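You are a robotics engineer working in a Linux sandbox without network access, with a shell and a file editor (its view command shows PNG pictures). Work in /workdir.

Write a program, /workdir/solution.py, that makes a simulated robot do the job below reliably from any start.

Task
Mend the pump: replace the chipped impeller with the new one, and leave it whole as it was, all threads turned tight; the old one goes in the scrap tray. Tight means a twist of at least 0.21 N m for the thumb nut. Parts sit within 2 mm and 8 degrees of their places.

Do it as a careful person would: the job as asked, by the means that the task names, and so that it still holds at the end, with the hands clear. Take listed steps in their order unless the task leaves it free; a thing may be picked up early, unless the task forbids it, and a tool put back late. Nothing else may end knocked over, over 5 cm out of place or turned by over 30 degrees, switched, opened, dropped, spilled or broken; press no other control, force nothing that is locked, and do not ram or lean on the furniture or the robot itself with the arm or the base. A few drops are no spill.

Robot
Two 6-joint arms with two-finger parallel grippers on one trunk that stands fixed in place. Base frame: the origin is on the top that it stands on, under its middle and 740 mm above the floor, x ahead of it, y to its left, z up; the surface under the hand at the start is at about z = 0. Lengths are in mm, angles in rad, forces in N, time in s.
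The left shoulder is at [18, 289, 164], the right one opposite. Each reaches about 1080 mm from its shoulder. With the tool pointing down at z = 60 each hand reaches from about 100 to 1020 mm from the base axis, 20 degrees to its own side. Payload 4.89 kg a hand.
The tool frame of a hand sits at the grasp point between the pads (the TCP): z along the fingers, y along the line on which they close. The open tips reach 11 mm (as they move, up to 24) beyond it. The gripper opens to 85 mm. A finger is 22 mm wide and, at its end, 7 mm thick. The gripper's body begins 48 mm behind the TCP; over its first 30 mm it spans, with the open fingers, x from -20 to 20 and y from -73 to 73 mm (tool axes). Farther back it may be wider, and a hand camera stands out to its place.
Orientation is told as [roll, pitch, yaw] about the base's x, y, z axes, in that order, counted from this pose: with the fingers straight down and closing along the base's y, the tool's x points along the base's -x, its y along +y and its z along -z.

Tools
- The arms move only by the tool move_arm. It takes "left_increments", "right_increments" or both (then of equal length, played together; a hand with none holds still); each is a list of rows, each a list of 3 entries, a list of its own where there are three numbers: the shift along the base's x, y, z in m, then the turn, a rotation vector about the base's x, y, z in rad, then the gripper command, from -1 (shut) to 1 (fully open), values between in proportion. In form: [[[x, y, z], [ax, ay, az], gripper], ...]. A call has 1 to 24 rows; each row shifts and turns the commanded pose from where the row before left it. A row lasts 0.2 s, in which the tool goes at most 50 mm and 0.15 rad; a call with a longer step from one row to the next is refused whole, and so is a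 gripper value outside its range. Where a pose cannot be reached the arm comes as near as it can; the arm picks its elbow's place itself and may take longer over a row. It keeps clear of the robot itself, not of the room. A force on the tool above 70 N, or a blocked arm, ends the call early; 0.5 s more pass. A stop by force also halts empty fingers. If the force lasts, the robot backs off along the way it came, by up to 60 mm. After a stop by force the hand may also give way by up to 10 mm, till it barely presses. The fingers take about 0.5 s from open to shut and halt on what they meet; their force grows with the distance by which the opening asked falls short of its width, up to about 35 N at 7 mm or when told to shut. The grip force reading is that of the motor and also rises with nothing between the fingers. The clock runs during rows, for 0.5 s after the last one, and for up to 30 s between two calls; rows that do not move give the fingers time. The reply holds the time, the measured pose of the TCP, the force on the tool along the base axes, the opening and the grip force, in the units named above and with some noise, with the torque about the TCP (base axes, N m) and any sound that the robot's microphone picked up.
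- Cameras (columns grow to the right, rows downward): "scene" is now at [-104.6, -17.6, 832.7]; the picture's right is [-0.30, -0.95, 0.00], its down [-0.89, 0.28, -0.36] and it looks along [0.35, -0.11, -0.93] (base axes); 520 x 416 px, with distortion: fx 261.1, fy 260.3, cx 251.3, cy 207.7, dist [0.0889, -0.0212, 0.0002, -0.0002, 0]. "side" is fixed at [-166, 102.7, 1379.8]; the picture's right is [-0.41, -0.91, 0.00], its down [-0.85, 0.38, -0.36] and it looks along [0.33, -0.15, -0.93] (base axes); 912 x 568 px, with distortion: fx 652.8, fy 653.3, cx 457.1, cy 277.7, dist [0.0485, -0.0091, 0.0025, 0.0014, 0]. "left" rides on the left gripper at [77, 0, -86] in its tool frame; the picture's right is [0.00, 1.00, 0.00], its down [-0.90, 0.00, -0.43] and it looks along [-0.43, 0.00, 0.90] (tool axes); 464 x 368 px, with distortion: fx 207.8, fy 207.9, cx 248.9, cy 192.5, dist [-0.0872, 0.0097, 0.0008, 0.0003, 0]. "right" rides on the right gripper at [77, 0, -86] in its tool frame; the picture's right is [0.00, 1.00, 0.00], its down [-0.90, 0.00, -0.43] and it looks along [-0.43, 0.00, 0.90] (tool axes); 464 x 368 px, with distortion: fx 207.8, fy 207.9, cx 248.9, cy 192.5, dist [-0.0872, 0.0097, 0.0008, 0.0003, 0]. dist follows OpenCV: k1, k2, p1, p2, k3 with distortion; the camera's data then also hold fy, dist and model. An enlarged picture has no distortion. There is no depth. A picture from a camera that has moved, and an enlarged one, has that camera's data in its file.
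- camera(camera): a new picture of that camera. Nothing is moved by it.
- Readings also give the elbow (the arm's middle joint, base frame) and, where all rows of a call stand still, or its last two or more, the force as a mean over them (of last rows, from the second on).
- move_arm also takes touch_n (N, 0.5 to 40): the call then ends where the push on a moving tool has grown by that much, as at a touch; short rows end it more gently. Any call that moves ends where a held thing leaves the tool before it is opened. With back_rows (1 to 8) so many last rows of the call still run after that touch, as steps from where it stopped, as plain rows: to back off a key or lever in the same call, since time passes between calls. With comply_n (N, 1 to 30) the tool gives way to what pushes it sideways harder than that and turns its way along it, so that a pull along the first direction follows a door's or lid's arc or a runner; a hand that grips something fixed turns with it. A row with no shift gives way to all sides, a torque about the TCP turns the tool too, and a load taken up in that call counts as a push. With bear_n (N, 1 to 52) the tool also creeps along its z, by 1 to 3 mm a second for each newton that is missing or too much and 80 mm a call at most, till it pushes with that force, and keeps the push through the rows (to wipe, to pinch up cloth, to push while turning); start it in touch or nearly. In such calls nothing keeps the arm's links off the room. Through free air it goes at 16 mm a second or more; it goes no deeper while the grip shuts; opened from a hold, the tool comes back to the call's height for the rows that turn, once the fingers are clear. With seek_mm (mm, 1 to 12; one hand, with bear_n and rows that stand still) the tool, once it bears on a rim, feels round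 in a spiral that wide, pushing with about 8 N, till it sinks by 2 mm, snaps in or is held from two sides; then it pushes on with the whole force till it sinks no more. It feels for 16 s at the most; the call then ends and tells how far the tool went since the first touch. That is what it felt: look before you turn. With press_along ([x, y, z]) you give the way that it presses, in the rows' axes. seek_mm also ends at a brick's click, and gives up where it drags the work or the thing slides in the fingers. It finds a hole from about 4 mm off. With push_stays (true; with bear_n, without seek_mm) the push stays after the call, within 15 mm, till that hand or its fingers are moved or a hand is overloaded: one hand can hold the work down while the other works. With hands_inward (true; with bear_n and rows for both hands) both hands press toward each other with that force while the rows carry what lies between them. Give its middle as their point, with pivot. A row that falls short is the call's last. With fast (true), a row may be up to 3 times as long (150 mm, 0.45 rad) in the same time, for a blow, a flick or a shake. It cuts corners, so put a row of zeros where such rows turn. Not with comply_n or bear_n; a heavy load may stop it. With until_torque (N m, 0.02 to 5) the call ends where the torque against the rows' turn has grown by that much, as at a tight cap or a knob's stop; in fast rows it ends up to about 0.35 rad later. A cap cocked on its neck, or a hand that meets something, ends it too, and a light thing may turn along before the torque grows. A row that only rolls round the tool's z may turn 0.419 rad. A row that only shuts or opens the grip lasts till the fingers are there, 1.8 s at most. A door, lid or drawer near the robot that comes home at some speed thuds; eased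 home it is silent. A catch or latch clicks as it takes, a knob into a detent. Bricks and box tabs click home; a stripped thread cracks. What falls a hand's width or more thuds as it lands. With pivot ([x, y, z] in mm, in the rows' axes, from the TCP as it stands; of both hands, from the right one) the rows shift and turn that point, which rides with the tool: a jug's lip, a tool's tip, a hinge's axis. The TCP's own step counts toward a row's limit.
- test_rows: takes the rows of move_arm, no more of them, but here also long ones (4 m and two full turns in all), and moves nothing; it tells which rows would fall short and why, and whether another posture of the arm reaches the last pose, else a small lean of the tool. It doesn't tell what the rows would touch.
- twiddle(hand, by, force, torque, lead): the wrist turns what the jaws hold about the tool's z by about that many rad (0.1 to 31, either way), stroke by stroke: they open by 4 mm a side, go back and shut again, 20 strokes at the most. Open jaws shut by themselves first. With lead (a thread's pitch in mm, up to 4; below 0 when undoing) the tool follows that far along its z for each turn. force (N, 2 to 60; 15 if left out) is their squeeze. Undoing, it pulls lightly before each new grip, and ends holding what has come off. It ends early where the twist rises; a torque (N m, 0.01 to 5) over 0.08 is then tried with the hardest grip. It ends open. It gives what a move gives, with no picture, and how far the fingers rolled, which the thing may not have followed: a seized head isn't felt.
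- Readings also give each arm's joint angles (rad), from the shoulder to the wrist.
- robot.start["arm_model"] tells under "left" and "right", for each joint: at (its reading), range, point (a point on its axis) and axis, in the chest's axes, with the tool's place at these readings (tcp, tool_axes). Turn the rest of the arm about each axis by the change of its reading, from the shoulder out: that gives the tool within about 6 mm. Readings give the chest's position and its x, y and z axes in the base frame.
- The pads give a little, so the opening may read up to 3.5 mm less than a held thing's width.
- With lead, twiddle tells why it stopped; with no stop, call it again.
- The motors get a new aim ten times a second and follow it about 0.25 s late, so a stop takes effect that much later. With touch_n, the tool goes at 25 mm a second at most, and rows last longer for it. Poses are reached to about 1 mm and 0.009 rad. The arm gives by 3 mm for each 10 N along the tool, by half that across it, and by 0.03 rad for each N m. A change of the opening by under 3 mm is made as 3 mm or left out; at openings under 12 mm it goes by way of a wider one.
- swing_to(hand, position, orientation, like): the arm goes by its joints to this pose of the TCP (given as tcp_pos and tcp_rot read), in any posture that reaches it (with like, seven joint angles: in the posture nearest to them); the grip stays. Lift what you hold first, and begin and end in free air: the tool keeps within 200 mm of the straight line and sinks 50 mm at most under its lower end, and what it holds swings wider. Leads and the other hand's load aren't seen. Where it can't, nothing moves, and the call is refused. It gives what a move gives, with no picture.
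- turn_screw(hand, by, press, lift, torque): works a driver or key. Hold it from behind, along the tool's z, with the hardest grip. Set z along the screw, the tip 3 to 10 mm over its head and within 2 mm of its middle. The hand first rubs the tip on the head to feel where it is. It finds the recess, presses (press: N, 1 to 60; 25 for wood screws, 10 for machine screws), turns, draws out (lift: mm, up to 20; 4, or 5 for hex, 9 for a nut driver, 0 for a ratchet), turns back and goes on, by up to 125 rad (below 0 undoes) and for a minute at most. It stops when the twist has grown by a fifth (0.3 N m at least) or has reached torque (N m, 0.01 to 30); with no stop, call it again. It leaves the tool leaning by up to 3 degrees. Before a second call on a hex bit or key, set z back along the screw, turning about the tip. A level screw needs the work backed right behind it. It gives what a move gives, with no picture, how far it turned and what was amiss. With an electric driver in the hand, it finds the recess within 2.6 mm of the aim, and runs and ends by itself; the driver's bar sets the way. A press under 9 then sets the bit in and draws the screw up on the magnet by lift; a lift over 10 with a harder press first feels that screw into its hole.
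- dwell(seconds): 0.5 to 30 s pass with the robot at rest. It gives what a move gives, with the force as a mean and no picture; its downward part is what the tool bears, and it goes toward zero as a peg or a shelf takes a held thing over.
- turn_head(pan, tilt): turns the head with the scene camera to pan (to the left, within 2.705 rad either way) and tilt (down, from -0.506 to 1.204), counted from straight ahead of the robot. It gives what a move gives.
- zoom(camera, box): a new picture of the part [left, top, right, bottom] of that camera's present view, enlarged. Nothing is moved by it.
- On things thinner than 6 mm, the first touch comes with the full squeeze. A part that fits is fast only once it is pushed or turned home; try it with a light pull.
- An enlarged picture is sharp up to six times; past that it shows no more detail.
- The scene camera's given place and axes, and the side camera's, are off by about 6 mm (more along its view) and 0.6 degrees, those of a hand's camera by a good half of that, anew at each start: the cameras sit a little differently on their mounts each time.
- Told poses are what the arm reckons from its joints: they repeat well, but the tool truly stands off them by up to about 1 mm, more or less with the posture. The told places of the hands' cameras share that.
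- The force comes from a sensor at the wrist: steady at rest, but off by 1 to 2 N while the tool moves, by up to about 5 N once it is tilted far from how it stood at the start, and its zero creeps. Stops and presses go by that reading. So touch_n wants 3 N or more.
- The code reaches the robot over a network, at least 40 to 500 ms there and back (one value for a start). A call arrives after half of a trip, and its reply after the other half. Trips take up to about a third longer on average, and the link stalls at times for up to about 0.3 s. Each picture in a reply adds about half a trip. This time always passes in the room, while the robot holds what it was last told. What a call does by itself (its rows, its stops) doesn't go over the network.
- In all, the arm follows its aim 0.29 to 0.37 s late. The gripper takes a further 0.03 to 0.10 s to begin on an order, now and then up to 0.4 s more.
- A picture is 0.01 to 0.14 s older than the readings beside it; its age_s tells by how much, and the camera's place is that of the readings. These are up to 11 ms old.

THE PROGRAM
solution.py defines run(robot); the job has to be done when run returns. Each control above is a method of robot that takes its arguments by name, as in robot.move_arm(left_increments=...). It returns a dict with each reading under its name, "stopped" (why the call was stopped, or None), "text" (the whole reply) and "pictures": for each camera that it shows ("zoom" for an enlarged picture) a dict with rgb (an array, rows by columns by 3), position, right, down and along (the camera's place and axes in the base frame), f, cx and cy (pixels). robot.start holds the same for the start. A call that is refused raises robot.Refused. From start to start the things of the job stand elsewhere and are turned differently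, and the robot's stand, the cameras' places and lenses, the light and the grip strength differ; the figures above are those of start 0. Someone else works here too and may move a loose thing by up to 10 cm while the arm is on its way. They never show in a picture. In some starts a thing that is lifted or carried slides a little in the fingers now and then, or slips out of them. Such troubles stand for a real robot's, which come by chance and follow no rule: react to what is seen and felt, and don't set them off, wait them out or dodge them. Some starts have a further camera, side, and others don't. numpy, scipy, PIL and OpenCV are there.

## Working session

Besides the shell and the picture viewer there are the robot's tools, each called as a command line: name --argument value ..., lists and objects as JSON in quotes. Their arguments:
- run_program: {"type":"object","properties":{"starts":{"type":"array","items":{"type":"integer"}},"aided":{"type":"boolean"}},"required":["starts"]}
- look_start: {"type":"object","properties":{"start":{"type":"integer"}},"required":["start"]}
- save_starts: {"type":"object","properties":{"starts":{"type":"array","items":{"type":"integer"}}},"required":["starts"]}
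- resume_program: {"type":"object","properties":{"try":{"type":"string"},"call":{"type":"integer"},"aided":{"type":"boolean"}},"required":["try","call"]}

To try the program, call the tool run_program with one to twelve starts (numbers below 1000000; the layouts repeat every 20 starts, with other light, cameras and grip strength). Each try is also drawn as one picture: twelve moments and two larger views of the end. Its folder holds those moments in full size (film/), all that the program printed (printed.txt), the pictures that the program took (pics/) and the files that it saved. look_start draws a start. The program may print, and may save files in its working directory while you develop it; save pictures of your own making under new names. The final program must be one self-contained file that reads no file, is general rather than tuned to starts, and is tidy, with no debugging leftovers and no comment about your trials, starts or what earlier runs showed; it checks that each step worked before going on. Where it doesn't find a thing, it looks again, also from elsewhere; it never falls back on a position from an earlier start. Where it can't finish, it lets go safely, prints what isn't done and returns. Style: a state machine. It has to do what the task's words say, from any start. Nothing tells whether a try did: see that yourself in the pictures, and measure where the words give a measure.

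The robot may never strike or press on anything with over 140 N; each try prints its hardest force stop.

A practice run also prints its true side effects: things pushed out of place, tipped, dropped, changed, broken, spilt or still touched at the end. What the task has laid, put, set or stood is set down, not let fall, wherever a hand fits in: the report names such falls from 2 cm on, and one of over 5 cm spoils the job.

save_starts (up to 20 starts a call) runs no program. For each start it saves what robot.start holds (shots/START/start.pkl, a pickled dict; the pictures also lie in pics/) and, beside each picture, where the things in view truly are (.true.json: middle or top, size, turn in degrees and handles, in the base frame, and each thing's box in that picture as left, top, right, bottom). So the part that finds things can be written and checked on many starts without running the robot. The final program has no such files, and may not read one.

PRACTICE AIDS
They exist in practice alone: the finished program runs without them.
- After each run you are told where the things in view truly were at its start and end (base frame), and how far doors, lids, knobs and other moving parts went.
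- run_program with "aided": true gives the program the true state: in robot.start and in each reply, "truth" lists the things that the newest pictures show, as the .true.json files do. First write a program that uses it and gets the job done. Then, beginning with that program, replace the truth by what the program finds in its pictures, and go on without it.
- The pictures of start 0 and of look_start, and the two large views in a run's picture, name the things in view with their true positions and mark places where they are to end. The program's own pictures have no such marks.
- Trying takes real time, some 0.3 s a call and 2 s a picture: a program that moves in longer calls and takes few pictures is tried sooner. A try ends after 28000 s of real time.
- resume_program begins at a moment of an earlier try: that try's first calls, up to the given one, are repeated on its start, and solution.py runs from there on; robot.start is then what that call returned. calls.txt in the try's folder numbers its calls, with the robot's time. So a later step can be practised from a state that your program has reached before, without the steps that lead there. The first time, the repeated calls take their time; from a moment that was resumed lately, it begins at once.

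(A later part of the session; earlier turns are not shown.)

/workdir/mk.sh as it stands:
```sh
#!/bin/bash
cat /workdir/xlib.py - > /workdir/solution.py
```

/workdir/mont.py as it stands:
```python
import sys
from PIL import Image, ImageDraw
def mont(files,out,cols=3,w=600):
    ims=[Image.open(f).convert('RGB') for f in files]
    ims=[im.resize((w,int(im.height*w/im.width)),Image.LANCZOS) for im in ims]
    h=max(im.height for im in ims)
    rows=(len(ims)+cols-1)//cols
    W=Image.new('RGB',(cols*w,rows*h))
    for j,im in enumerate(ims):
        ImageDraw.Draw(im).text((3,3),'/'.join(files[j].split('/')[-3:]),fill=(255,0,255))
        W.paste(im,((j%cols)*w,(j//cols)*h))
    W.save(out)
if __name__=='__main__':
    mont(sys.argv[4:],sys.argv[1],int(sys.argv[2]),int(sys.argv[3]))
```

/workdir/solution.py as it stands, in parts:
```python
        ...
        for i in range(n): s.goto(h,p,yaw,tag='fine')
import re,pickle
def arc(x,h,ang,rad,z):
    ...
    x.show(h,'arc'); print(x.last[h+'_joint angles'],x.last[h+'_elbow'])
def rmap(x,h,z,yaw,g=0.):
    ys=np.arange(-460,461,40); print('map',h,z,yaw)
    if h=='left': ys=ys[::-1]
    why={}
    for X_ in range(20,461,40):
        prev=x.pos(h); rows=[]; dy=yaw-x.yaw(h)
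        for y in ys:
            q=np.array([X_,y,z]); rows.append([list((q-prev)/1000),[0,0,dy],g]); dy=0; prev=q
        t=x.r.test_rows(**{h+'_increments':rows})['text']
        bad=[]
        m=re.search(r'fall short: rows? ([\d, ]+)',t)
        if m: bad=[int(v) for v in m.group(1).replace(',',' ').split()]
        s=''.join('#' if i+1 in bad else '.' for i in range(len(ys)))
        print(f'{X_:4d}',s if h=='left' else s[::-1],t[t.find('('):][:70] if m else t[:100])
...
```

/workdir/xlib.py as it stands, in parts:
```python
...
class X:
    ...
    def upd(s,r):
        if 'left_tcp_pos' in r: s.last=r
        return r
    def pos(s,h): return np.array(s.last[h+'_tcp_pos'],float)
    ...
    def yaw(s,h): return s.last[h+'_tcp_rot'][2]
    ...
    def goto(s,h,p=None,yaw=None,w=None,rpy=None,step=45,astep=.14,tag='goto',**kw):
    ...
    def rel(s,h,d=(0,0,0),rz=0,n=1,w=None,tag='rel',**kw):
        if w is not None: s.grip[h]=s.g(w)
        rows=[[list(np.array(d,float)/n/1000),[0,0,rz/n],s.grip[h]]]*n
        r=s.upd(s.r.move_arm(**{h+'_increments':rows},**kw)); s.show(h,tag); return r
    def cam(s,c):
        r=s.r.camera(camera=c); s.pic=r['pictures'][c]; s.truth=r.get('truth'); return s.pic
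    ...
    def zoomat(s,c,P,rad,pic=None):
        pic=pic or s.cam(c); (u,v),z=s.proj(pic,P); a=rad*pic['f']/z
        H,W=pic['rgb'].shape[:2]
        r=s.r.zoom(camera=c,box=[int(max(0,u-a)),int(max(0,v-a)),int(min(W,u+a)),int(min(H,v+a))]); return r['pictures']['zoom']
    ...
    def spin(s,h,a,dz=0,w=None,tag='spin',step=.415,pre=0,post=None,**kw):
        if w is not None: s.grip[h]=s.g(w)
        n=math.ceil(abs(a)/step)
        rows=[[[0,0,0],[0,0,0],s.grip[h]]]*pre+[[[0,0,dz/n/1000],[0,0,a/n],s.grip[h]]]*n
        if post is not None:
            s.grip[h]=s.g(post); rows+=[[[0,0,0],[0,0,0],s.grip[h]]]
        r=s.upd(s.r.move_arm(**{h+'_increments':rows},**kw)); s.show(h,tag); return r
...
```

```bash
cd /workdir; d=$(ls -d runs/* | tail -1); echo $d; head -n 48 $d/printed.txt | cut -c1-110; python3 mont.py /tmp/a.png 3 600 $(ls $d/pics/*.png | sort | tail -n 3)
```

```text
runs/010_start0
arc t 9.8 left [-106.9, 704.8, 420.0] [-0.002, 0.0, 2.705] F [0.1, 0.5, 0.2] None T [-0.05, -0.01, 0.0] w 85.3
[-2.52, -0.422, 0.0, 1.709, 1.285, 1.569, 0.185] [205.9, 324.0, 552.1]
goto t 11.8 right [379.9, -419.2, 399.2] [0.003, -0.002, 0.0] F [1.1, 0.1, 0.0] None T [-0.01, 0.16, 0.0] w 85
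dict_keys([])
dict_keys(['stopped', 'text', 'taken', 'truth', 'pictures'])
goto t 15.6 right [380.4, -300.2, 200.6] [-0.001, 0.002, 0.0] F [0.4, 0.0, 0.7] None T [0.02, 0.06, 0.01] w 85
map right 45 0
  20 ######################## (row 1: the arm would meet the robot's body; short by 259.0 mm and 0.0
  60 ######################## (row 1: the arm would meet the robot's body; short by 227.0 mm and 0.0
 100 ######################## (row 1: the arm would meet the robot's body; short by 193.0 mm and 0.0
 140 ######################## (row 1: the arm would meet the robot's body; short by 158.0 mm and 0.0
 180 ######################## (row 1: the arm would meet the robot's body; short by 119.0 mm and 0.0
 220 ######################## (row 1: the arm would meet the robot's body; short by 63.0 mm and 0.0 
 260 ######################## (row 1: the arm would meet the robot's body; short by 28.0 mm and 0.0 
 300 ........................ every row is in reach
 340 #....................... (row 24: joint 3 at its end (1 is at the shoulder); short by 6.0 mm an
 380 #....................... (row 24: joint 3 at its end (1 is at the shoulder); short by 20.0 mm a
 420 #....................... (row 24: joint 3 at its end (1 is at the shoulder); short by 36.0 mm a
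 460 ##...................... (row 23: joint 3 at its end (1 is at the shoulder); short by 14.0 mm a
map right 150 0
  20 ######################## (row 1: the arm would meet the robot's body; short by 233.0 mm and 0.0
  60 ######################## (row 1: the arm would meet the robot's body; short by 197.0 mm and 0.0
 100 #####........########### (row 1: the arm would meet the robot's body; short by 160.0 mm and 0.0
 140 ####..........########## (row 1: the arm would meet the robot's body; short by 124.0 mm and 0.0
 180 ###...............###### (row 1: the arm would meet the robot's body; short by 94.0 mm and 0.0 
 220 ###................##### (row 1: the arm would meet the robot's body; short by 61.0 mm and 0.0 
 260 #######################. (row 2: the arm would meet the robot's body; short by 33.0 mm and 0.0 
 300 ##...................... (row 23: the arm would meet the other arm; short by 38.0 mm and 0.0 ra
 340 ##...................... (row 23: the arm would meet the other arm; short by 11.0 mm and 0.0 ra
 380 ##...................... (row 23: joint 3 at its end (1 is at the shoulder); short by 4.0 mm an
 420 ##...................... (row 23: joint 3 at its end (1 is at the shoulder); short by 21.0 mm a
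 460 ##...................... (row 23: joint 3 at its end (1 is at the shoulder); short by 40.0 mm a
map right 45 2.5
  20 ######################## (row 1: the arm would meet the robot's body; short by 279.0 mm and 1.6
  60 ######################## (row 1: the arm would meet the robot's body; short by 246.0 mm and 1.5
 100 ######################## (row 1: the arm would meet the robot's body; short by 210.0 mm and 1.4
 140 ####....################ (row 1: the arm would meet the robot's body; short by 174.0 mm and 1.3
 180 ######################## (row 1: the arm would meet the robot's body; short by 130.0 mm and 1.0
 220 ##.....################# (row 1: the arm would meet the robot's body; short by 65.0 mm and 0.59
 260 ######################## (row 1: the arm would meet the robot's body; short by 29.0 mm and 0.27
 300 ......................## (row 1: joint 6 at its end (1 is at the shoulder); short by 14.0 mm an
 340 #......................# (row 1: joint 6 at its end (1 is at the shoulder); short by 6.0 mm and
 380 #....................... (row 24: joint 3 at its end (1 is at the shoulder); short by 18.0 mm a
 420 #....................... (row 24: joint 3 at its end (1 is at the shoulder); short by 34.0 mm a
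 460 ##...................... (row 23: joint 3 at its end (1 is at the shoulder); short by 12.0 mm a
goto t 21.3 right [379.3, -420.6, 400.0] [0.0, 0.002, 0.0] F [0.8, 0.5, -0.7] None T [-0.08, 0.12, 0.0] w 85.3
arc t 30.8 left [375.4, 323.1, 420.5] [0.0, -0.002, 0.3] F [0.0, 1.0, -0.2] None T [-0.15, 0.0, 0.01] w 85.3 0
[-0.12, -0.424, 0.0, 1.707, 1.285, 1.571, 0.182] [-112.9, 392.0, 551.0]
```

View /tmp/a.png

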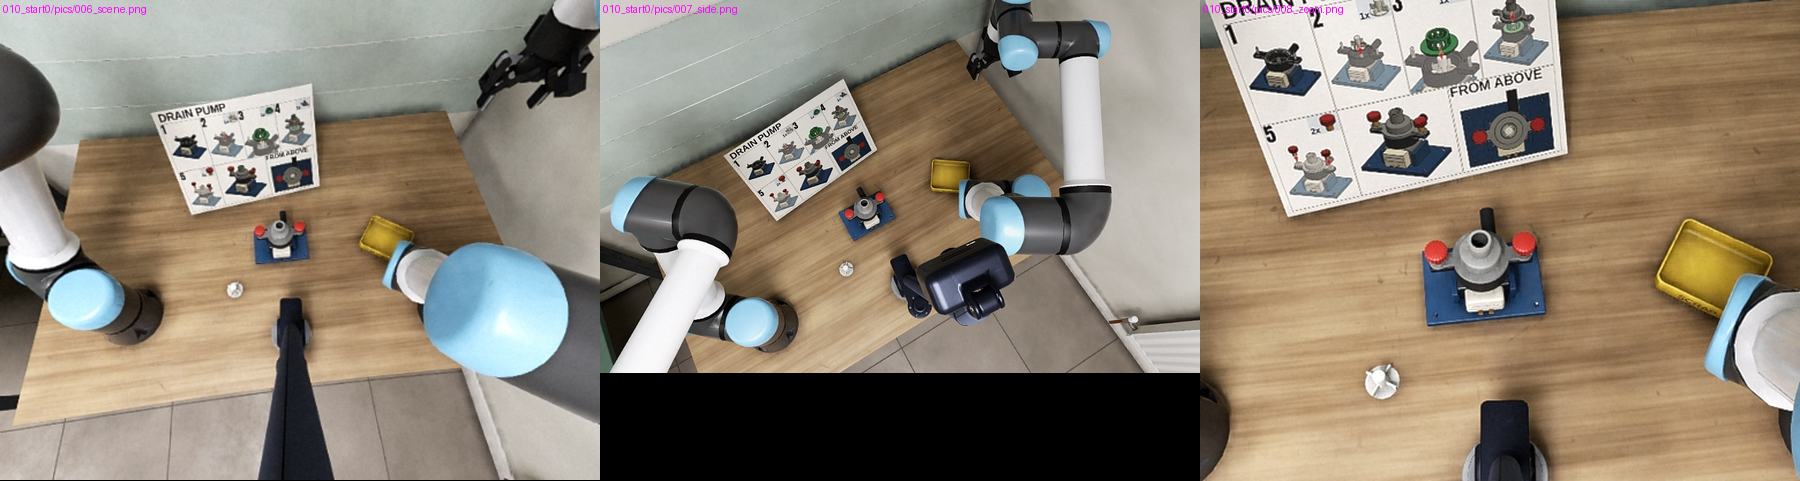

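```bash
cd /workdir; python3 - <<'EOF'
s=open('solution.py').read()
i=s.index('import re,pickle'); j=s.index('def rmap')
open('xlib.py','a').write(s[i:j])
EOF
./mk.sh <<'EOF'
def rmap(x,h,yaw,g=0.):
    ys=np.arange(440,-441,-40); print('map',h,yaw)
    for X_ in range(380,39,-40):
        s=''
        for y in ys:
            p=x.pos(h)
            rows=[[[0,0,0],[0,0,yaw-x.yaw(h)],g],[list((np.array([X_,y,190])-p)/1000),[0,0,0],g]]
            t=x.r.test_rows(**{h+'_increments':rows+[[[0,0,-.155],[0,0,0],g]]})['text']
            if 'every' in t: s+='.'; continue
            t2=x.r.test_rows(**{h+'_increments':[[[0,0,(70-p[2])/1000],[0,0,yaw-x.yaw(h)],g],[[(X_-p[0])/1000,(y-p[1])/1000,0],[0,0,0],g],[[0,0,-.035],[0,0,0],g]]})['text']
            c='B' if 'body' in t else 'O' if 'other arm' in t else 'J' if 'joint' in t else 'S'
            s+=c.lower() if 'every' in t2 else c
        print(f'{X_:4d}',s)
def run(robot):
    x=X(robot); h='right'; rng=np.random.default_rng(0)
    arc(x,'left',2.1,330,420)
    x.goto(h,[300,-100,386],0)
    x.goto(h,[300,0,250],0)
    rmap(x,h,0); rmap(x,h,2.8)
    data=[]
    def shot():
        a=x.rel(h,n=1); p=x.cam(h); z=x.zoomat(h,[261,27,105],72,pic=p)
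        data.append(dict(read={k:v for k,v in a.items() if k!='truth'},full=p,zoom=z))
    x.goto(h,[261,27,170],0); shot()
    x.goto(h,[321,27,170],0); shot()
    x.goto(h,[321,27,260],0); shot()
    x.goto(h,[261,77,200],0); shot()
    x.goto(h,[261,27,165],0)
    x.spin(h,-1.57); shot()
    x.spin(h,3.14); shot()
    x.spin(h,1.57); shot()
    x.rel(h,[-60,0,30],n=2); shot()
    x.spin(h,-3.14); 
    x.goto(h,[231,27,170],rpy=[0,-.6,0]); shot()
    x.goto(h,[261,27,170],rpy=[0.5,0,0]); shot()
    pickle.dump(data,open('views.pkl','wb'))
    x.goto(h,[261,27,200],0)
    cmd=x.pos(h); out={}
    for mode in ('plain','ease','creep'):
        E=[]
        for i in range(10):
            tgt=np.array([261,27,200])+rng.uniform(-20,20,3); d=tgt-cmd; cmd=tgt
            fr={'plain':[.5,.5],'ease':[.4,.35,.17,.06,.02],'creep':[.4,.35,.15,.05,.02,.015,.01,.005,0,0]}[mode]
            x.upd(robot.move_arm(right_increments=[[list(d*f/1000),[0,0,0],1] for f in fr])); e=x.pos(h)-cmd; r=x.last['right_tcp_rot']
            x.upd(robot.dwell(seconds=1.0)); E.append(np.r_[e,r,x.pos(h)-cmd,x.last['right_tcp_rot']])
        np.set_printoptions(precision=3,suppress=True,linewidth=200)
        print(mode,np.mean(E,0),np.std(E,0),sep='\n')
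    x.goto(h,[380,-420,400],0)
    arc(x,'left',-0.3,330,420)
    x.goto('left',[300,0,250],0)
    rmap(x,'left',0); rmap(x,'left',-2.8)
EOF
```

```text
(no output)
```

run_program --starts '[0]' --aided false

```text
start 0: the program ran to its end; ended at 291 s after 1289 calls; force stops 0; side effects: none; picture: runs/011_start0/film.png
truly, at the start (base frame, mm): new impeller middle [125.0, 156.0, 16.0], turned -28.0 degrees; fluff strainer middle [261.0, 27.0, 91.0], turned -85.0 degrees; pump cover middle [261.0, 27.0, 108.0], turned -85.0 degrees; thumb nut middle [256.0, 80.0, 104.0], turned -85.0 degrees; thumb nut middle [266.0, -27.0, 104.0], turned -85.0 degrees; chipped impeller middle [261.0, 27.0, 80.0], turned -85.0 degrees; pump scrap top [268.0, -287.0, 4.0], turned -120.0 degrees; pump leaflet middle [513.0, 126.0, 133.0], turned -76.0 degrees
truly, at the end (base frame, mm): new impeller middle [125.0, 156.0, 16.0], turned -28.0 degrees; fluff strainer middle [261.0, 27.0, 91.0], turned -85.0 degrees; pump cover middle [261.0, 27.0, 108.0], turned -85.0 degrees; thumb nut middle [256.0, 80.0, 104.0], turned -85.0 degrees; thumb nut middle [266.0, -27.0, 104.0], turned -85.0 degrees; chipped impeller middle [261.0, 27.0, 80.0], turned -85.0 degrees; pump scrap top [268.0, -287.0, 4.0], turned -120.0 degrees; pump leaflet middle [513.0, 126.0, 133.0], turned -76.0 degrees; scrap tray middle [268.0, -287.0, 14.0], turned -120.0 degrees
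96.6 right [201.1, 27.5, 194.7] [0.0, 0.003, 3.138] F [1.2, -0.4, -0.6] [1.1, -0.28, -0.52] T [0.06, 0.17, -0.01] w 85.3 0.0 J6 -2.161 STOP 
spin t 99.4 right [201.3, 28.0, 195.0] [-0.005, 0.002, -0.002] F [1.9, 0.2, -0.4] None T [-0.03, 0.27, -0.01] w 85.3 0.0 J6 0.977 STOP 
goto t 101.2 right [230.9, 25.9, 170.0] [0.002, -0.602, 0.002] F [-1.2, -0.3, -0.7] None T [0.04, -0.22, -0.08] w 85.3 0.0 J6 1.115 STOP 
rel t 102.1 right [230.9, 25.9, 169.9] [0.002, -0.602, 0.004] F [-1.1, -0.5, -1.0] [-1.12, -0.41, -0.77] T [0.07, -0.24, -0.07] w 85.3 0.1 J6 1.115 STOP 
goto t 104.4 right [260.4, 27.7, 170.3] [0.501, 0.005, -0.003] F [0.8, -0.5, -0.3] None T [0.04, 0.14, 0.05] w 85.3 0.0 J6 0.742 STOP 
rel t 105.3 right [260.4, 27.6, 170.2] [0.501, 0.004, -0.005] F [0.6, -0.3, -0.5] [0.63, -0.38, -0.26] T [0.03, 0.11, 0.04] w 85.3 0.0 J6 0.744 STOP 
goto t 107.2 right [260.9, 26.6, 200.3] [-0.007, -0.005, 0.002] F [1.0, 0.2, -1.0] None T [-0.04, 0.16, -0.01] w 85.3 0.2 J6 0.874 STOP 
plain
[ 0.286  0.269 -0.538 -0.003  0.     0.002  0.316  0.269 -0.508 -0.003 -0.     0.002]
[0.298 0.29  0.308 0.001 0.002 0.    0.236 0.211 0.362 0.001 0.001 0.   ]
ease
[ 0.544  0.238 -0.466 -0.003  0.001  0.002  0.514  0.248 -0.466 -0.003  0.     0.002]
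[0.256 0.273 0.156 0.    0.001 0.    0.24  0.29  0.161 0.    0.    0.   ]
creep
[ 0.456  0.092 -0.775 -0.003  0.     0.002  0.456  0.092 -0.775 -0.003  0.     0.002]
[0.387 0.334 0.36  0.    0.    0.    0.384 0.334 0.36  0.    0.    0.   ]
goto t 215.0 right [380.3, -420.8, 400.2] [0.002, 0.0, 0.002] F [0.0, 0.2, -0.2] None T [-0.06, 0.0, 0.0] w 85.3 0.0 J6 -0.436 STOP 
arc t 224.5 left [375.1, 322.3, 420.2] [0.0, -0.005, 0.303] F [-0.1, 0.7, 0.3] None T [-0.1, 0.0, 0.02] w 85.3 0.2 J6 0.187 STOP 
[-0.117, -0.426, 0.0, 1.71, 1.29, 1.573, 0.187] [-114.2, 393.0, 550.9]
goto t 227.2 left [300.4, 0.1, 250.0] [0.002, 0.005, 0.0] F [-0.4, 0.5, 0.1] None T [-0.08, -0.06, 0.01] w 85.3 0.1 J6 0.768 STOP 
map left 0
 380 ...................oooO
 340 ...................oooo
 300 ..................OO.oo
 260 BBBB.............OOOOOO
 220 BBBBB...........OOOOOOB
 180 BBBBBB.........oOOOOOOO
 140 BBBBBBB........OOOOOOOO
 100 BBBBBBB....B...OOOOOOOO
  60 BBBBBBB...BBB..OOOOOOOO
map left -2.8
 380 JJ.................oooo
 340 JJ.................oooo
 300 JJJ..................oo
 260 JJJB.................oo
 220 JJJBBB...........OOOOOB
 180 JJJJBB..........OOOOOOO
 140 JJBBBBB........OOOOOOOO
 100 BBBBBBB........OOOOOOOO
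  60 BBBBBBB....BBB.OOOOOOOO
```

```bash
cd /workdir; d=$(ls -d runs/* | tail -1); echo $d; ls $d; cp $d/views.pkl data/views0.pkl; grep -A9 '^map right' $d/printed.txt | cut -c1-110; python3 mont.py /tmp/a.png 5 380 $(ls $d/pics/*zoom.png | sort | tail -n 10)
```

```text
runs/011_start0
calls.txt
film
film.png
pics
printed.txt
solution.py
views.pkl
map right 0
 380 oo.....................
 340 ooo....................
 300 ooo....................
 260 Oooo...............BBBB
 220 OOOo..............BBBBB
 180 OOOo.............BBBBBB
 140 OOOOB...........BBBBBBB
 100 OOOOO......B....BBBBBBB
  60 OOOOO.....BBB...BBBBBBB
map right 2.8
 380 Oo...................JJ
 340 ooo..................JJ
 300 ooo.................JJJ
 260 Oooo...............BJJJ
 220 OOooo............BBBJJJ
 180 OOOo.............BBJJJJ
 140 OOOO............BBBBBJJ
 100 OOOOB...........BBBBBBB
  60 OOOOO....BBB....BBBBBBB
```

View /tmp/a.png

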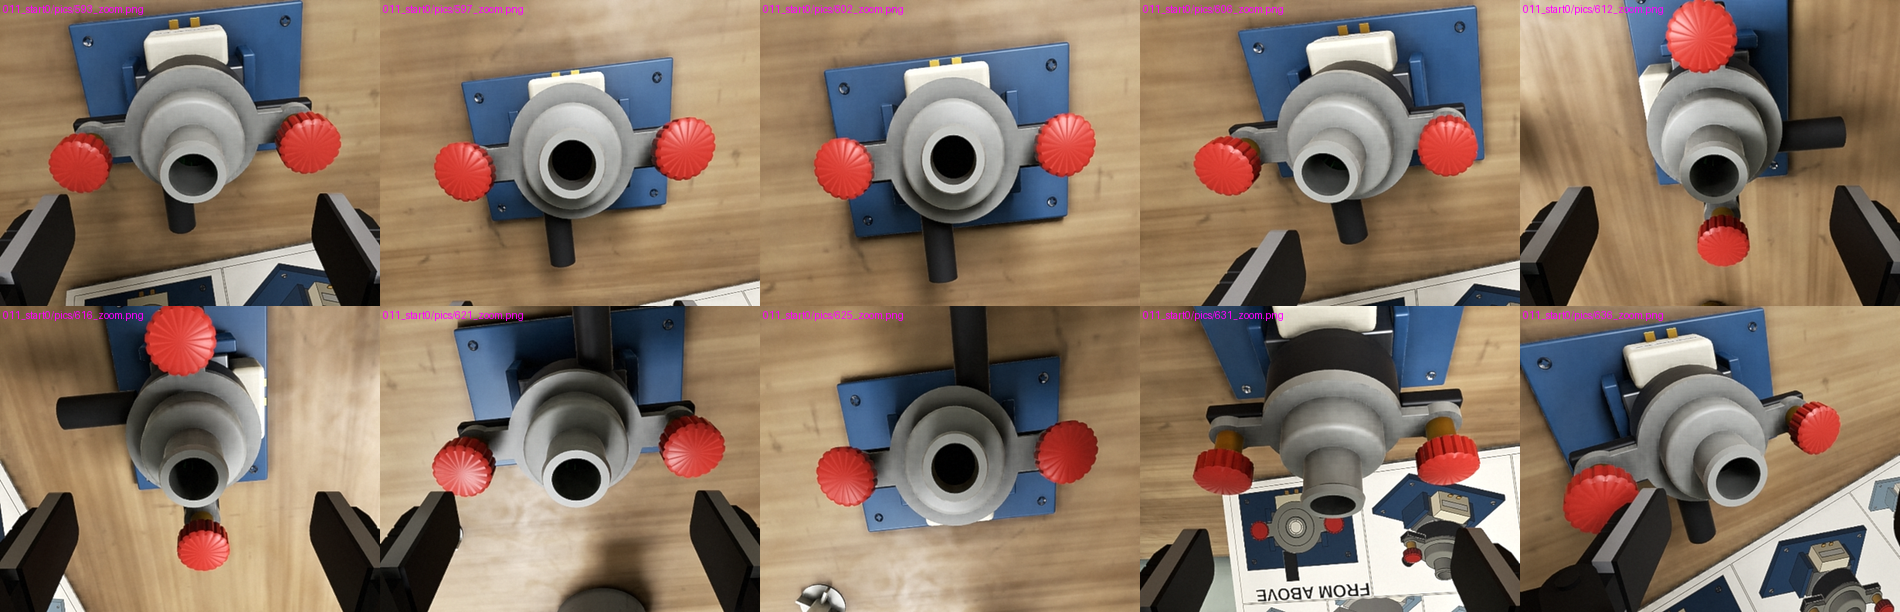

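```bash
cd /workdir; mkdir -p src; cat > /tmp/t.py <<'EOF'
import pickle,numpy as np,cv2
from scipy.spatial.transform import Rotation as Rot
np.set_printoptions(precision=4,suppress=True,linewidth=200)
D=pickle.load(open('data/views0.pkl','rb'))
R0=np.diag([-1.,1,-1])
for d in D:
    s=d['read'];h='right'
    R=Rot.from_euler('xyz',s[h+'_tcp_rot']).as_matrix()@R0; p=d['zoom']
    print(s['right_tcp_rot'],(R.T@(p['position']-s[h+'_tcp_pos'])).round(1),R.T@p['right'],R.T@p['along'],p['f'],p['cx'],p['cy'])
ims=[cv2.resize(D[i]['zoom']['rgb'],None,fx=2,fy=2,interpolation=cv2.INTER_CUBIC) for i in (8,9)]
cv2.imwrite('/tmp/a.png',np.hstack(ims)[:,:,::-1])
EOF
python3 /tmp/t.py
```

```text
[0.005, -0.002, 0.0] [ 75.7   0.6 -85.4] [-0.0017  1.      0.0013] [-0.4315 -0.002   0.9021] 422.0 232.9 179.5
[-0.004, 0.004, 0.0] [ 76.2   0.6 -85.6] [-0.0012  1.      0.0004] [-0.4323 -0.0009  0.9017] 340.8 233.0 320.8
[0.005, 0.002, 0.0] [ 75.9   1.1 -85.6] [-0.0014  1.      0.0023] [-0.4318 -0.0026  0.9019] 546.4 237.5 414.4
[0.002, -0.005, 0.0] [ 75.9   0.9 -85.5] [-0.0014  1.      0.0024] [-0.4327 -0.0028  0.9016] 483.0 364.0 214.8
[-0.005, 0.003, -1.567] [ 75.8   0.7 -85.7] [-0.0017  1.     -0.0016] [-0.4311  0.0008  0.9023] 412.0 233.9 171.2
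[-0.001, 0.005, 1.572] [ 75.9   0.6 -85.7] [-0.0016  1.      0.0022] [-0.4289 -0.0027  0.9033] 412.0 233.9 171.2
[0.0, 0.003, 3.138] [ 75.5   0.8 -85.5] [-0.0016  1.     -0.0011] [-0.4284  0.0003  0.9035] 409.5 235.0 170.1
[0.0, 0.003, 3.138] [ 75.9   0.4 -85.6] [-0.0016  1.     -0.0013] [-0.429   0.0005  0.9033] 397.5 234.1 345.5
[0.002, -0.602, 0.004] [ 76.    0.7 -85.6] [-0.0009  1.      0.0035] [-0.4317 -0.0036  0.902 ] 421.5 231.8 214.3
[0.501, 0.004, -0.005] [ 76.    0.4 -85.5] [-0.0005  1.0001  0.002 ] [-0.4324 -0.0021  0.9017] 396.3 317.5 168.3
```

View /tmp/a.png

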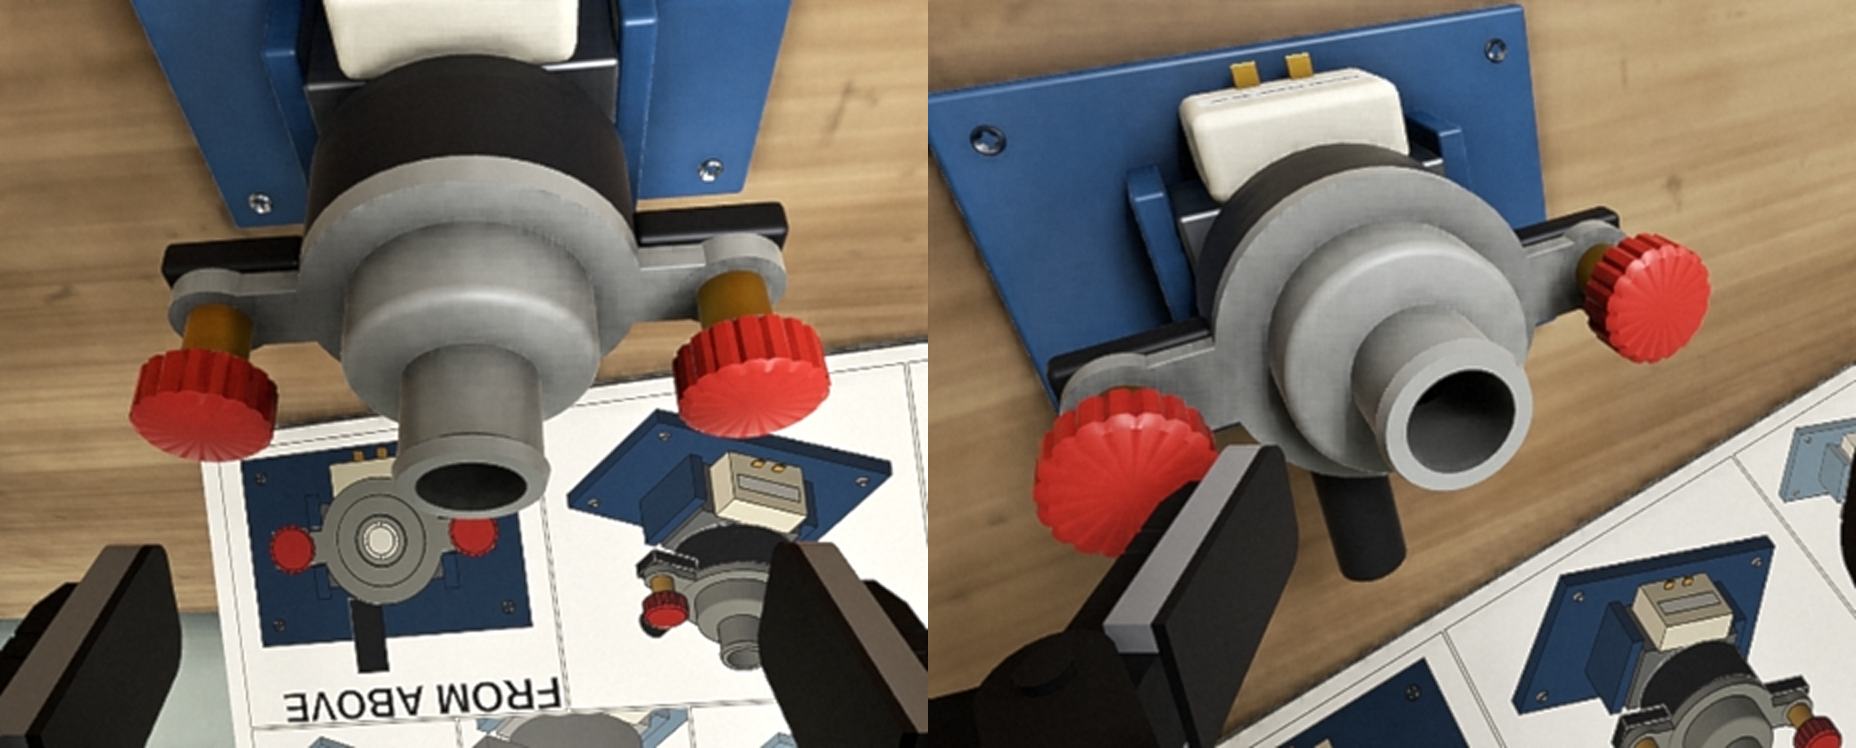

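```bash
cd /workdir; cat > src/10_geometry.py <<'EOF'
import math
from dataclasses import dataclass, field

import cv2
import numpy as np
from scipy import ndimage
from scipy.optimize import least_squares
from scipy.spatial.transform import Rotation

# ---------------------------------------------------------------------------
# Frames (4 x 4 matrices, mm) and solids
# ---------------------------------------------------------------------------


def frame(position=(0, 0, 0), turn=(0, 0, 0)):
    pose = np.eye(4)
    pose[:3, :3] = Rotation.from_rotvec(np.array(turn, float)).as_matrix()
    pose[:3, 3] = position
    return pose


def standing(xy, z=0.0, yaw=0.0):
    return frame((xy[0], xy[1], z), (0, 0, yaw))


def raised(pose, by):
    return frame((0, 0, by)) @ pose


def apply(pose, points):
    return np.asarray(points, float) @ pose[:3, :3].T + pose[:3, 3]


def turn_of(pose):
    return Rotation.from_matrix(pose[:3, :3]).as_rotvec()


def yaw_of(pose):
    return math.atan2(-pose[0, 1], pose[1, 1])


def tilt_of(pose):
    return math.acos(np.clip(pose[2, 2], -1, 1))


def wrap(angle, period=2 * math.pi):
    return (angle + period / 2) % period - period / 2


def apart(a, b):
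    return math.hypot(a[0] - b[0], a[1] - b[1])


inverse = np.linalg.inv
DOWN = frame(turn=(0, math.pi, 0))


def tool_at(xy, z, yaw):
    """The pose of a tool that points straight down."""
    return standing(xy, z, yaw) @ DOWN


def slab(start, step, low, high):
    """The span of t over which start + t * step lies between low and high."""
    step = np.where(np.abs(step) < 1e-9, 1e-9, step)
    a, b = (low - start) / step, (high - start) / step
    return np.minimum(a, b), np.maximum(a, b)


def circle(radius, z, at=(0, 0), spacing=2.0):
    """Points on a level circle, and their tangents."""
    a = np.linspace(0, 2 * math.pi, max(24, int(2 * math.pi * radius / spacing)), endpoint=False)
    points = np.c_[at[0] + radius * np.cos(a), at[1] + radius * np.sin(a), np.full(len(a), z)]
    return points, np.c_[-np.sin(a), np.cos(a), np.zeros(len(a))]


def segment(a, b, spacing=2.0):
    """Points on a straight edge, and their tangents."""
    a, b = np.array(a, float), np.array(b, float)
    length = np.linalg.norm(b - a)
    count = int(np.clip(length / spacing, 1, 40))
    share = (np.arange(count)[:, None] + 0.5) / count
    return a + share * (b - a), np.tile((b - a) / length, (count, 1))


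class Round:
    """An upright cylinder, with a bore showing in its top if one is given."""

    def __init__(self, radius, low, high, at=(0, 0), bore=0):
        self.radius, self.low, self.high, self.at = radius, low, high, np.array(at, float)
        self.rims = [circle(radius, low, at), circle(radius, high, at)]
        self.corners = np.vstack([rim[0] for rim in self.rims])
        if bore:
            self.rims.append(circle(bore, high, at, spacing=1.0))

    def edges(self, eye):
        towards = eye[:2] - self.at
        distance = np.linalg.norm(towards)
        if distance < 1.2 * self.radius:
            return self.rims
        middle, half = math.atan2(towards[1], towards[0]), math.acos(self.radius / distance)
        flanks = [self.at + self.radius * np.array([math.cos(a), math.sin(a)])
                  for a in (middle - half, middle + half)]
        return self.rims + [segment((*p, self.low), (*p, self.high)) for p in flanks]

    def buries(self, points):
        inside = np.linalg.norm(points[:, :2] - self.at, axis=1) < self.radius - 0.2
        return inside & (points[:, 2] > self.low - 0.1) & (points[:, 2] < self.high + 0.1)

    def hides(self, points, eye):
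        start, step = points[:, :2] - self.at, eye - points
        a = np.sum(step[:, :2] ** 2, axis=1) + 1e-9
        b = np.sum(start * step[:, :2], axis=1)
        root = b * b - a * (np.sum(start ** 2, axis=1) - (self.radius - 0.1) ** 2)
        half = np.sqrt(np.maximum(root, 0))
        enter, leave = slab(points[:, 2], step[:, 2], self.low + 0.1, self.high - 0.1)
        enter, leave = np.maximum(enter, (-b - half) / a), np.minimum(leave, (-b + half) / a)
        return (root > 0) & (np.maximum(enter, 0) < np.minimum(leave, 1))


class Block:
    """A box along the axes."""

    def __init__(self, xs, ys, zs):
        self.low, self.high = np.sort(np.array([xs, ys, zs], float), axis=1).T
        self.corners = np.array([(x, y, z) for x in xs for y in ys for z in zs], float)
        self.rims = [segment(self.corners[i], self.corners[i | bit])
                     for i in range(8) for bit in (1, 2, 4) if not i & bit]

    def edges(self, eye):
        return self.rims

    def buries(self, points):
        margin = np.array([0.2, 0.2, -0.1])
        return np.all((points > self.low + margin) & (points < self.high - margin), axis=1)

    def hides(self, points, eye):
        enter, leave = slab(points, eye - points, self.low + 0.1, self.high - 0.1)
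        return np.maximum(enter.max(axis=1), 0) < np.minimum(leave.min(axis=1), 1)


def hidden_by(solids, pose, points, eye):
    back = inverse(pose)
    points, eye = apply(back, points), apply(back, eye)
    return np.any([solid.hides(points, eye) for solid in solids], axis=0)


def visible_edges(solids, pose, eye):
    """Points and tangents, in the thing's own frame, of the edges that face an eye."""
    pieces = [edge for solid in solids for edge in solid.edges(apply(inverse(pose), eye))]
    points, tangents = (np.vstack(column) for column in zip(*pieces))
    gone = np.any([solid.buries(points) for solid in solids], axis=0)
    gone |= hidden_by(solids, pose, apply(pose, points), eye)
    return points[~gone], tangents[~gone]


EOF
cat > src/30_vision.py <<'EOF'
# ---------------------------------------------------------------------------
# Pictures
# ---------------------------------------------------------------------------


def told_pose(picture):
    pose = frame(picture["position"])
    axes = np.column_stack([picture["right"], picture["down"], picture["along"]])
    pose[:3, :3] = Rotation.from_matrix(axes).as_matrix()
    return pose


class View:
    """A picture without distortion, with its camera's pose and what blocks the view."""

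    def __init__(self, picture, correction=np.eye(4), blockers=()):
        self.focal = np.array([picture["f"], picture.get("fy", picture["f"])])
        self.centre = np.array([picture["cx"], picture["cy"]])
        self.rgb = np.asarray(picture["rgb"], np.uint8)
        if "dist" in picture:
            lens = np.diag([*self.focal, 1.0])
            lens[:2, 2] = self.centre
            self.rgb = cv2.undistort(self.rgb, lens, np.array(picture["dist"], float))
        self.size = np.array(self.rgb.shape[1::-1])
        self.told = told_pose(picture)
        self.pose = self.told @ correction
        self.blockers = list(blockers)
        self.tone = np.log(cv2.GaussianBlur(self.rgb.astype(np.float32), (0, 0), 0.9) + 25)

    @property
    def eye(self):
        return self.pose[:3, 3]

    def pixels(self, points):
        local = apply(inverse(self.pose), points)
        return self.centre + self.focal * local[..., :2] / np.maximum(local[..., 2:], 1)

    def scale(self, point):
        """Pixels per mm at a point."""
        return self.focal[0] / max(apply(inverse(self.pose), point)[2], 1)

    def shows(self, pixels, margin=2):
        return np.all((pixels > margin) & (pixels < self.size - 1 - margin), axis=-1)

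    def on_level(self, pixels, z):
        """Where the rays through these pixels meet the level z."""
        flat = (np.asarray(pixels, float) - self.centre) / self.focal
        rays = np.concatenate([flat, np.ones_like(flat[..., :1])], axis=-1) @ self.pose[:3, :3].T
        return self.eye + rays * (z - self.eye[2]) / np.minimum(rays[..., 2:], -1e-3)

    def outline(self, solids, pose):
        """The mask that a thing would cover."""
        mask = np.zeros(self.rgb.shape[:2], np.uint8)
        for solid in solids:
            corners = np.clip(self.pixels(apply(pose, solid.corners)), -4000, 4000)
            cv2.fillConvexPoly(mask, cv2.convexHull(np.int32(corners * 8)), 1, shift=3)
        return mask > 0

    def match(self, solids, pose, reach):
        """Pairs a thing's edges with the picture's edges within reach (mm) of them."""
        points, tangents = visible_edges(solids, pose, self.eye)
        placed = apply(pose, points)
        pixels = self.pixels(placed)
        scale = self.scale(pose[:3, 3])
        along = self.pixels(apply(pose, points + tangents)) - pixels
        length = np.linalg.norm(along, axis=1)
        keep = self.shows(pixels) & (length > 0.25 * scale)
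        for blocker in self.blockers:
            keep &= ~hidden_by(*blocker, placed, self.eye)
        points, pixels, along = points[keep], pixels[keep], along[keep] / length[keep, None]
        across = along[:, ::-1] * (1, -1)
        span = max(reach * scale, 2.0)
        steps = np.arange(-math.ceil(span) - 1, math.ceil(span) + 1.1, 0.5)
        spots = pixels[:, None] + steps[None, :, None] * across[:, None]
        profile = sum(np.stack([ndimage.map_coordinates(self.tone[..., c], where[..., ::-1].T, order=1,
                                                        mode="nearest").T for c in range(3)], axis=-1)
                      for where in (spots - along[:, None], spots + along[:, None])) / 2
        slope = np.linalg.norm(profile[:, 2:] - profile[:, :-2], axis=2)
        before, middle, after, steps = slope[:, :-2], slope[:, 1:-1], slope[:, 2:], steps[2:-2]
        peak = (middle >= before) & (middle > after) & (middle > EDGE_CONTRAST)
        merit = peak * np.sqrt(np.minimum(middle, 6 * EDGE_CONTRAST)) * np.exp(-(steps / span) ** 2)
        best = np.arange(len(points)), merit.argmax(axis=1)
        bend = np.minimum(before[best] - 2 * middle[best] + after[best], -1e-9)
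        offset = steps[best[1]] + 0.25 * (before[best] - after[best]) / bend
        found = merit[best] > 0
        targets = pixels + offset[:, None] * across
        return Match(points[found], targets[found], across[found], len(points), scale)


EDGE_CONTRAST = 0.03


@dataclass
class Match:
    points: np.ndarray
    targets: np.ndarray
    across: np.ndarray
    tried: int
    scale: float

    def misses(self, view, pose):
        """How far (mm) each edge point lies from its edge in the picture."""
        gap = view.pixels(apply(pose, self.points)) - self.targets
        return np.sum(gap * self.across, axis=1) / self.scale


def fit_edges(sights, spread, reaches=(3, 2, 1.2, 0.7, 0.7)):
    """Finds the values for which the things' edges lie on the pictures' edges.

    sights(values) yields (view, solids, pose); the values begin at zero and are expected within
    about spread. Returns them, and the share of the edges that the pictures confirm.
    """
    spread = np.array(spread, float)
    values = np.zeros(len(spread))

    def misses(values):
        return np.concatenate([m.misses(view, pose) for m, (view, _, pose) in zip(matches, sights(values))])

    for reach in reaches:
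        matches = [view.match(solids, pose, reach) for view, solids, pose in sights(values)]
        for _ in range(2):
            weight = 1 / np.sqrt(1 + (3 * misses(values) / reach) ** 2)
            values = least_squares(lambda v: np.r_[weight * misses(v), 0.5 * v / spread], values,
                                   x_scale=spread, method="lm").x
    near = max(0.4, 1.0 / min(m.scale for m in matches))
    return values, np.sum(np.abs(misses(values)) < near) / max(sum(m.tried for m in matches), 20)


EOF
cat > dev.py <<'EOF'
import glob,json,pickle,numpy as np,cv2
np.set_printoptions(precision=3,suppress=True,linewidth=200)
for f in sorted(glob.glob('/workdir/src/[1-8]*.py')): exec(compile(open(f).read(),f,'exec'))
def loadpic(p):
    d=json.load(open(p.replace('.png','.json'))); d={k:(np.array(v) if isinstance(v,list) else v) for k,v in d.items()}
    d['rgb']=cv2.imread(p)[:,:,::-1].copy(); return d
def overlay(view,items,k=2):
    im=cv2.resize(view.rgb,None,fx=k,fy=k,interpolation=cv2.INTER_CUBIC)
    for solids,pose in items:
        P,_=visible_edges(solids,pose,view.eye); P=apply(pose,P)
        hid=np.zeros(len(P),bool)
        for b in view.blockers: hid|=hidden_by(*b,P,view.eye)
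        for (u,v),h in zip((view.pixels(P)+.5)*k-.5,hid): cv2.circle(im,(int(u*16),int(v*16)),18,(0,120,255) if h else (255,0,255),-1,cv2.LINE_AA,4)
    return im
def sheet(ims,cols,out='/tmp/a.png'):
    h=max(i.shape[0] for i in ims); w=max(i.shape[1] for i in ims); rows=-(-len(ims)//cols)
    W=np.zeros((rows*h,cols*w,3),np.uint8)
    for j,i in enumerate(ims): W[j//cols*h:j//cols*h+i.shape[0],j%cols*w:j%cols*w+i.shape[1]]=i
    cv2.imwrite(out,W[:,:,::-1])
EOF
cat > /tmp/t.py <<'EOF'
import sys; sys.path.insert(0,'/workdir')
from dev import *
D=pickle.load(open('data/views0.pkl','rb'))
V=[View(d['zoom']) for d in D]
# coarse: red blob centres + bore
obs=[]
for v in V:
    f=v.rgb.astype(float); m=(f[...,0]>2*f[...,1])&(f[...,0]>70)&(f[...,1]<1.6*f[...,2]+10)
    n,l,st,c=cv2.connectedComponentsWithStats(m.astype(np.uint8)); i=np.argsort(-st[1:,4])[:2]+1
    P=v.on_level(c[i],111); o=np.argsort(P[:,1]); obs.append(c[i][o]); print(P[o].ravel())
def res(p):
    r=[]
    for v,o in list(zip(V,obs))[:4]+list(zip(V,obs))[6:9]:
        v.pose=v.told@frame(p[:3],p[3:6]); T=standing(p[6:8],0,p[8])
        r.append((v.pixels(apply(T,[[0,-p[10],p[9]],[0,p[10],p[9]]]))-o).ravel())
    return np.concatenate(r)
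s=least_squares(res,[0,0,0,0,0,0,261,27,.087,111,54]); print(s.x,np.std(s.fun))
p=s.x;T=standing(p[6:8],0,p[8])
for v in V: v.pose=v.told@frame(p[:3],p[3:6])
COVER=[Round(35,0,5.5),Round(24,5.5,25),Round(12.5,25,44),Round(13.4,44,48,bore=9.5),Block((-7,7),(-54,54),(0,5.5)),Round(10,0,5.5,(0,54)),Round(10,0,5.5,(0,-54))]
NUT=[Round(7,0,15),Round(13.7,15,26)]
PLATE=[Block((-50,50),(-75,75),(0,8))]
sheet([overlay(V[i],[(COVER,raised(T,84)),(NUT,T@frame((0,54,89.6))),(NUT,T@frame((0,-54,89.6))),(PLATE,T)]) for i in (0,2,8,9)],2)
pickle.dump(p,open('/tmp/p.pkl','wb'))
EOF
python3 /tmp/t.py
```

```text
[263.012 -25.335 111.    252.855  81.036 111.   ]
[263.799 -26.32  111.    253.848  81.651 111.   ]
[264.232 -26.361 111.    254.341  81.692 111.   ]
[263.248 -24.907 111.    253.481  81.426 111.   ]
[267.242 -24.109 111.    258.346  82.155 111.   ]
[265.985 -29.76  111.    255.14   77.8   111.   ]
[269.757 -29.812 111.    262.112  79.709 111.   ]
[269.263 -28.576 111.    259.401  79.222 111.   ]
[260.43  -24.955 111.    249.712  79.482 111.   ]
[261.809 -26.241 111.    253.228  82.568 111.   ]
[ -0.061   3.941  -0.359   0.004  -0.007   0.003 261.809  26.372   0.085 110.543  54.802] 1.2440496353259507
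```

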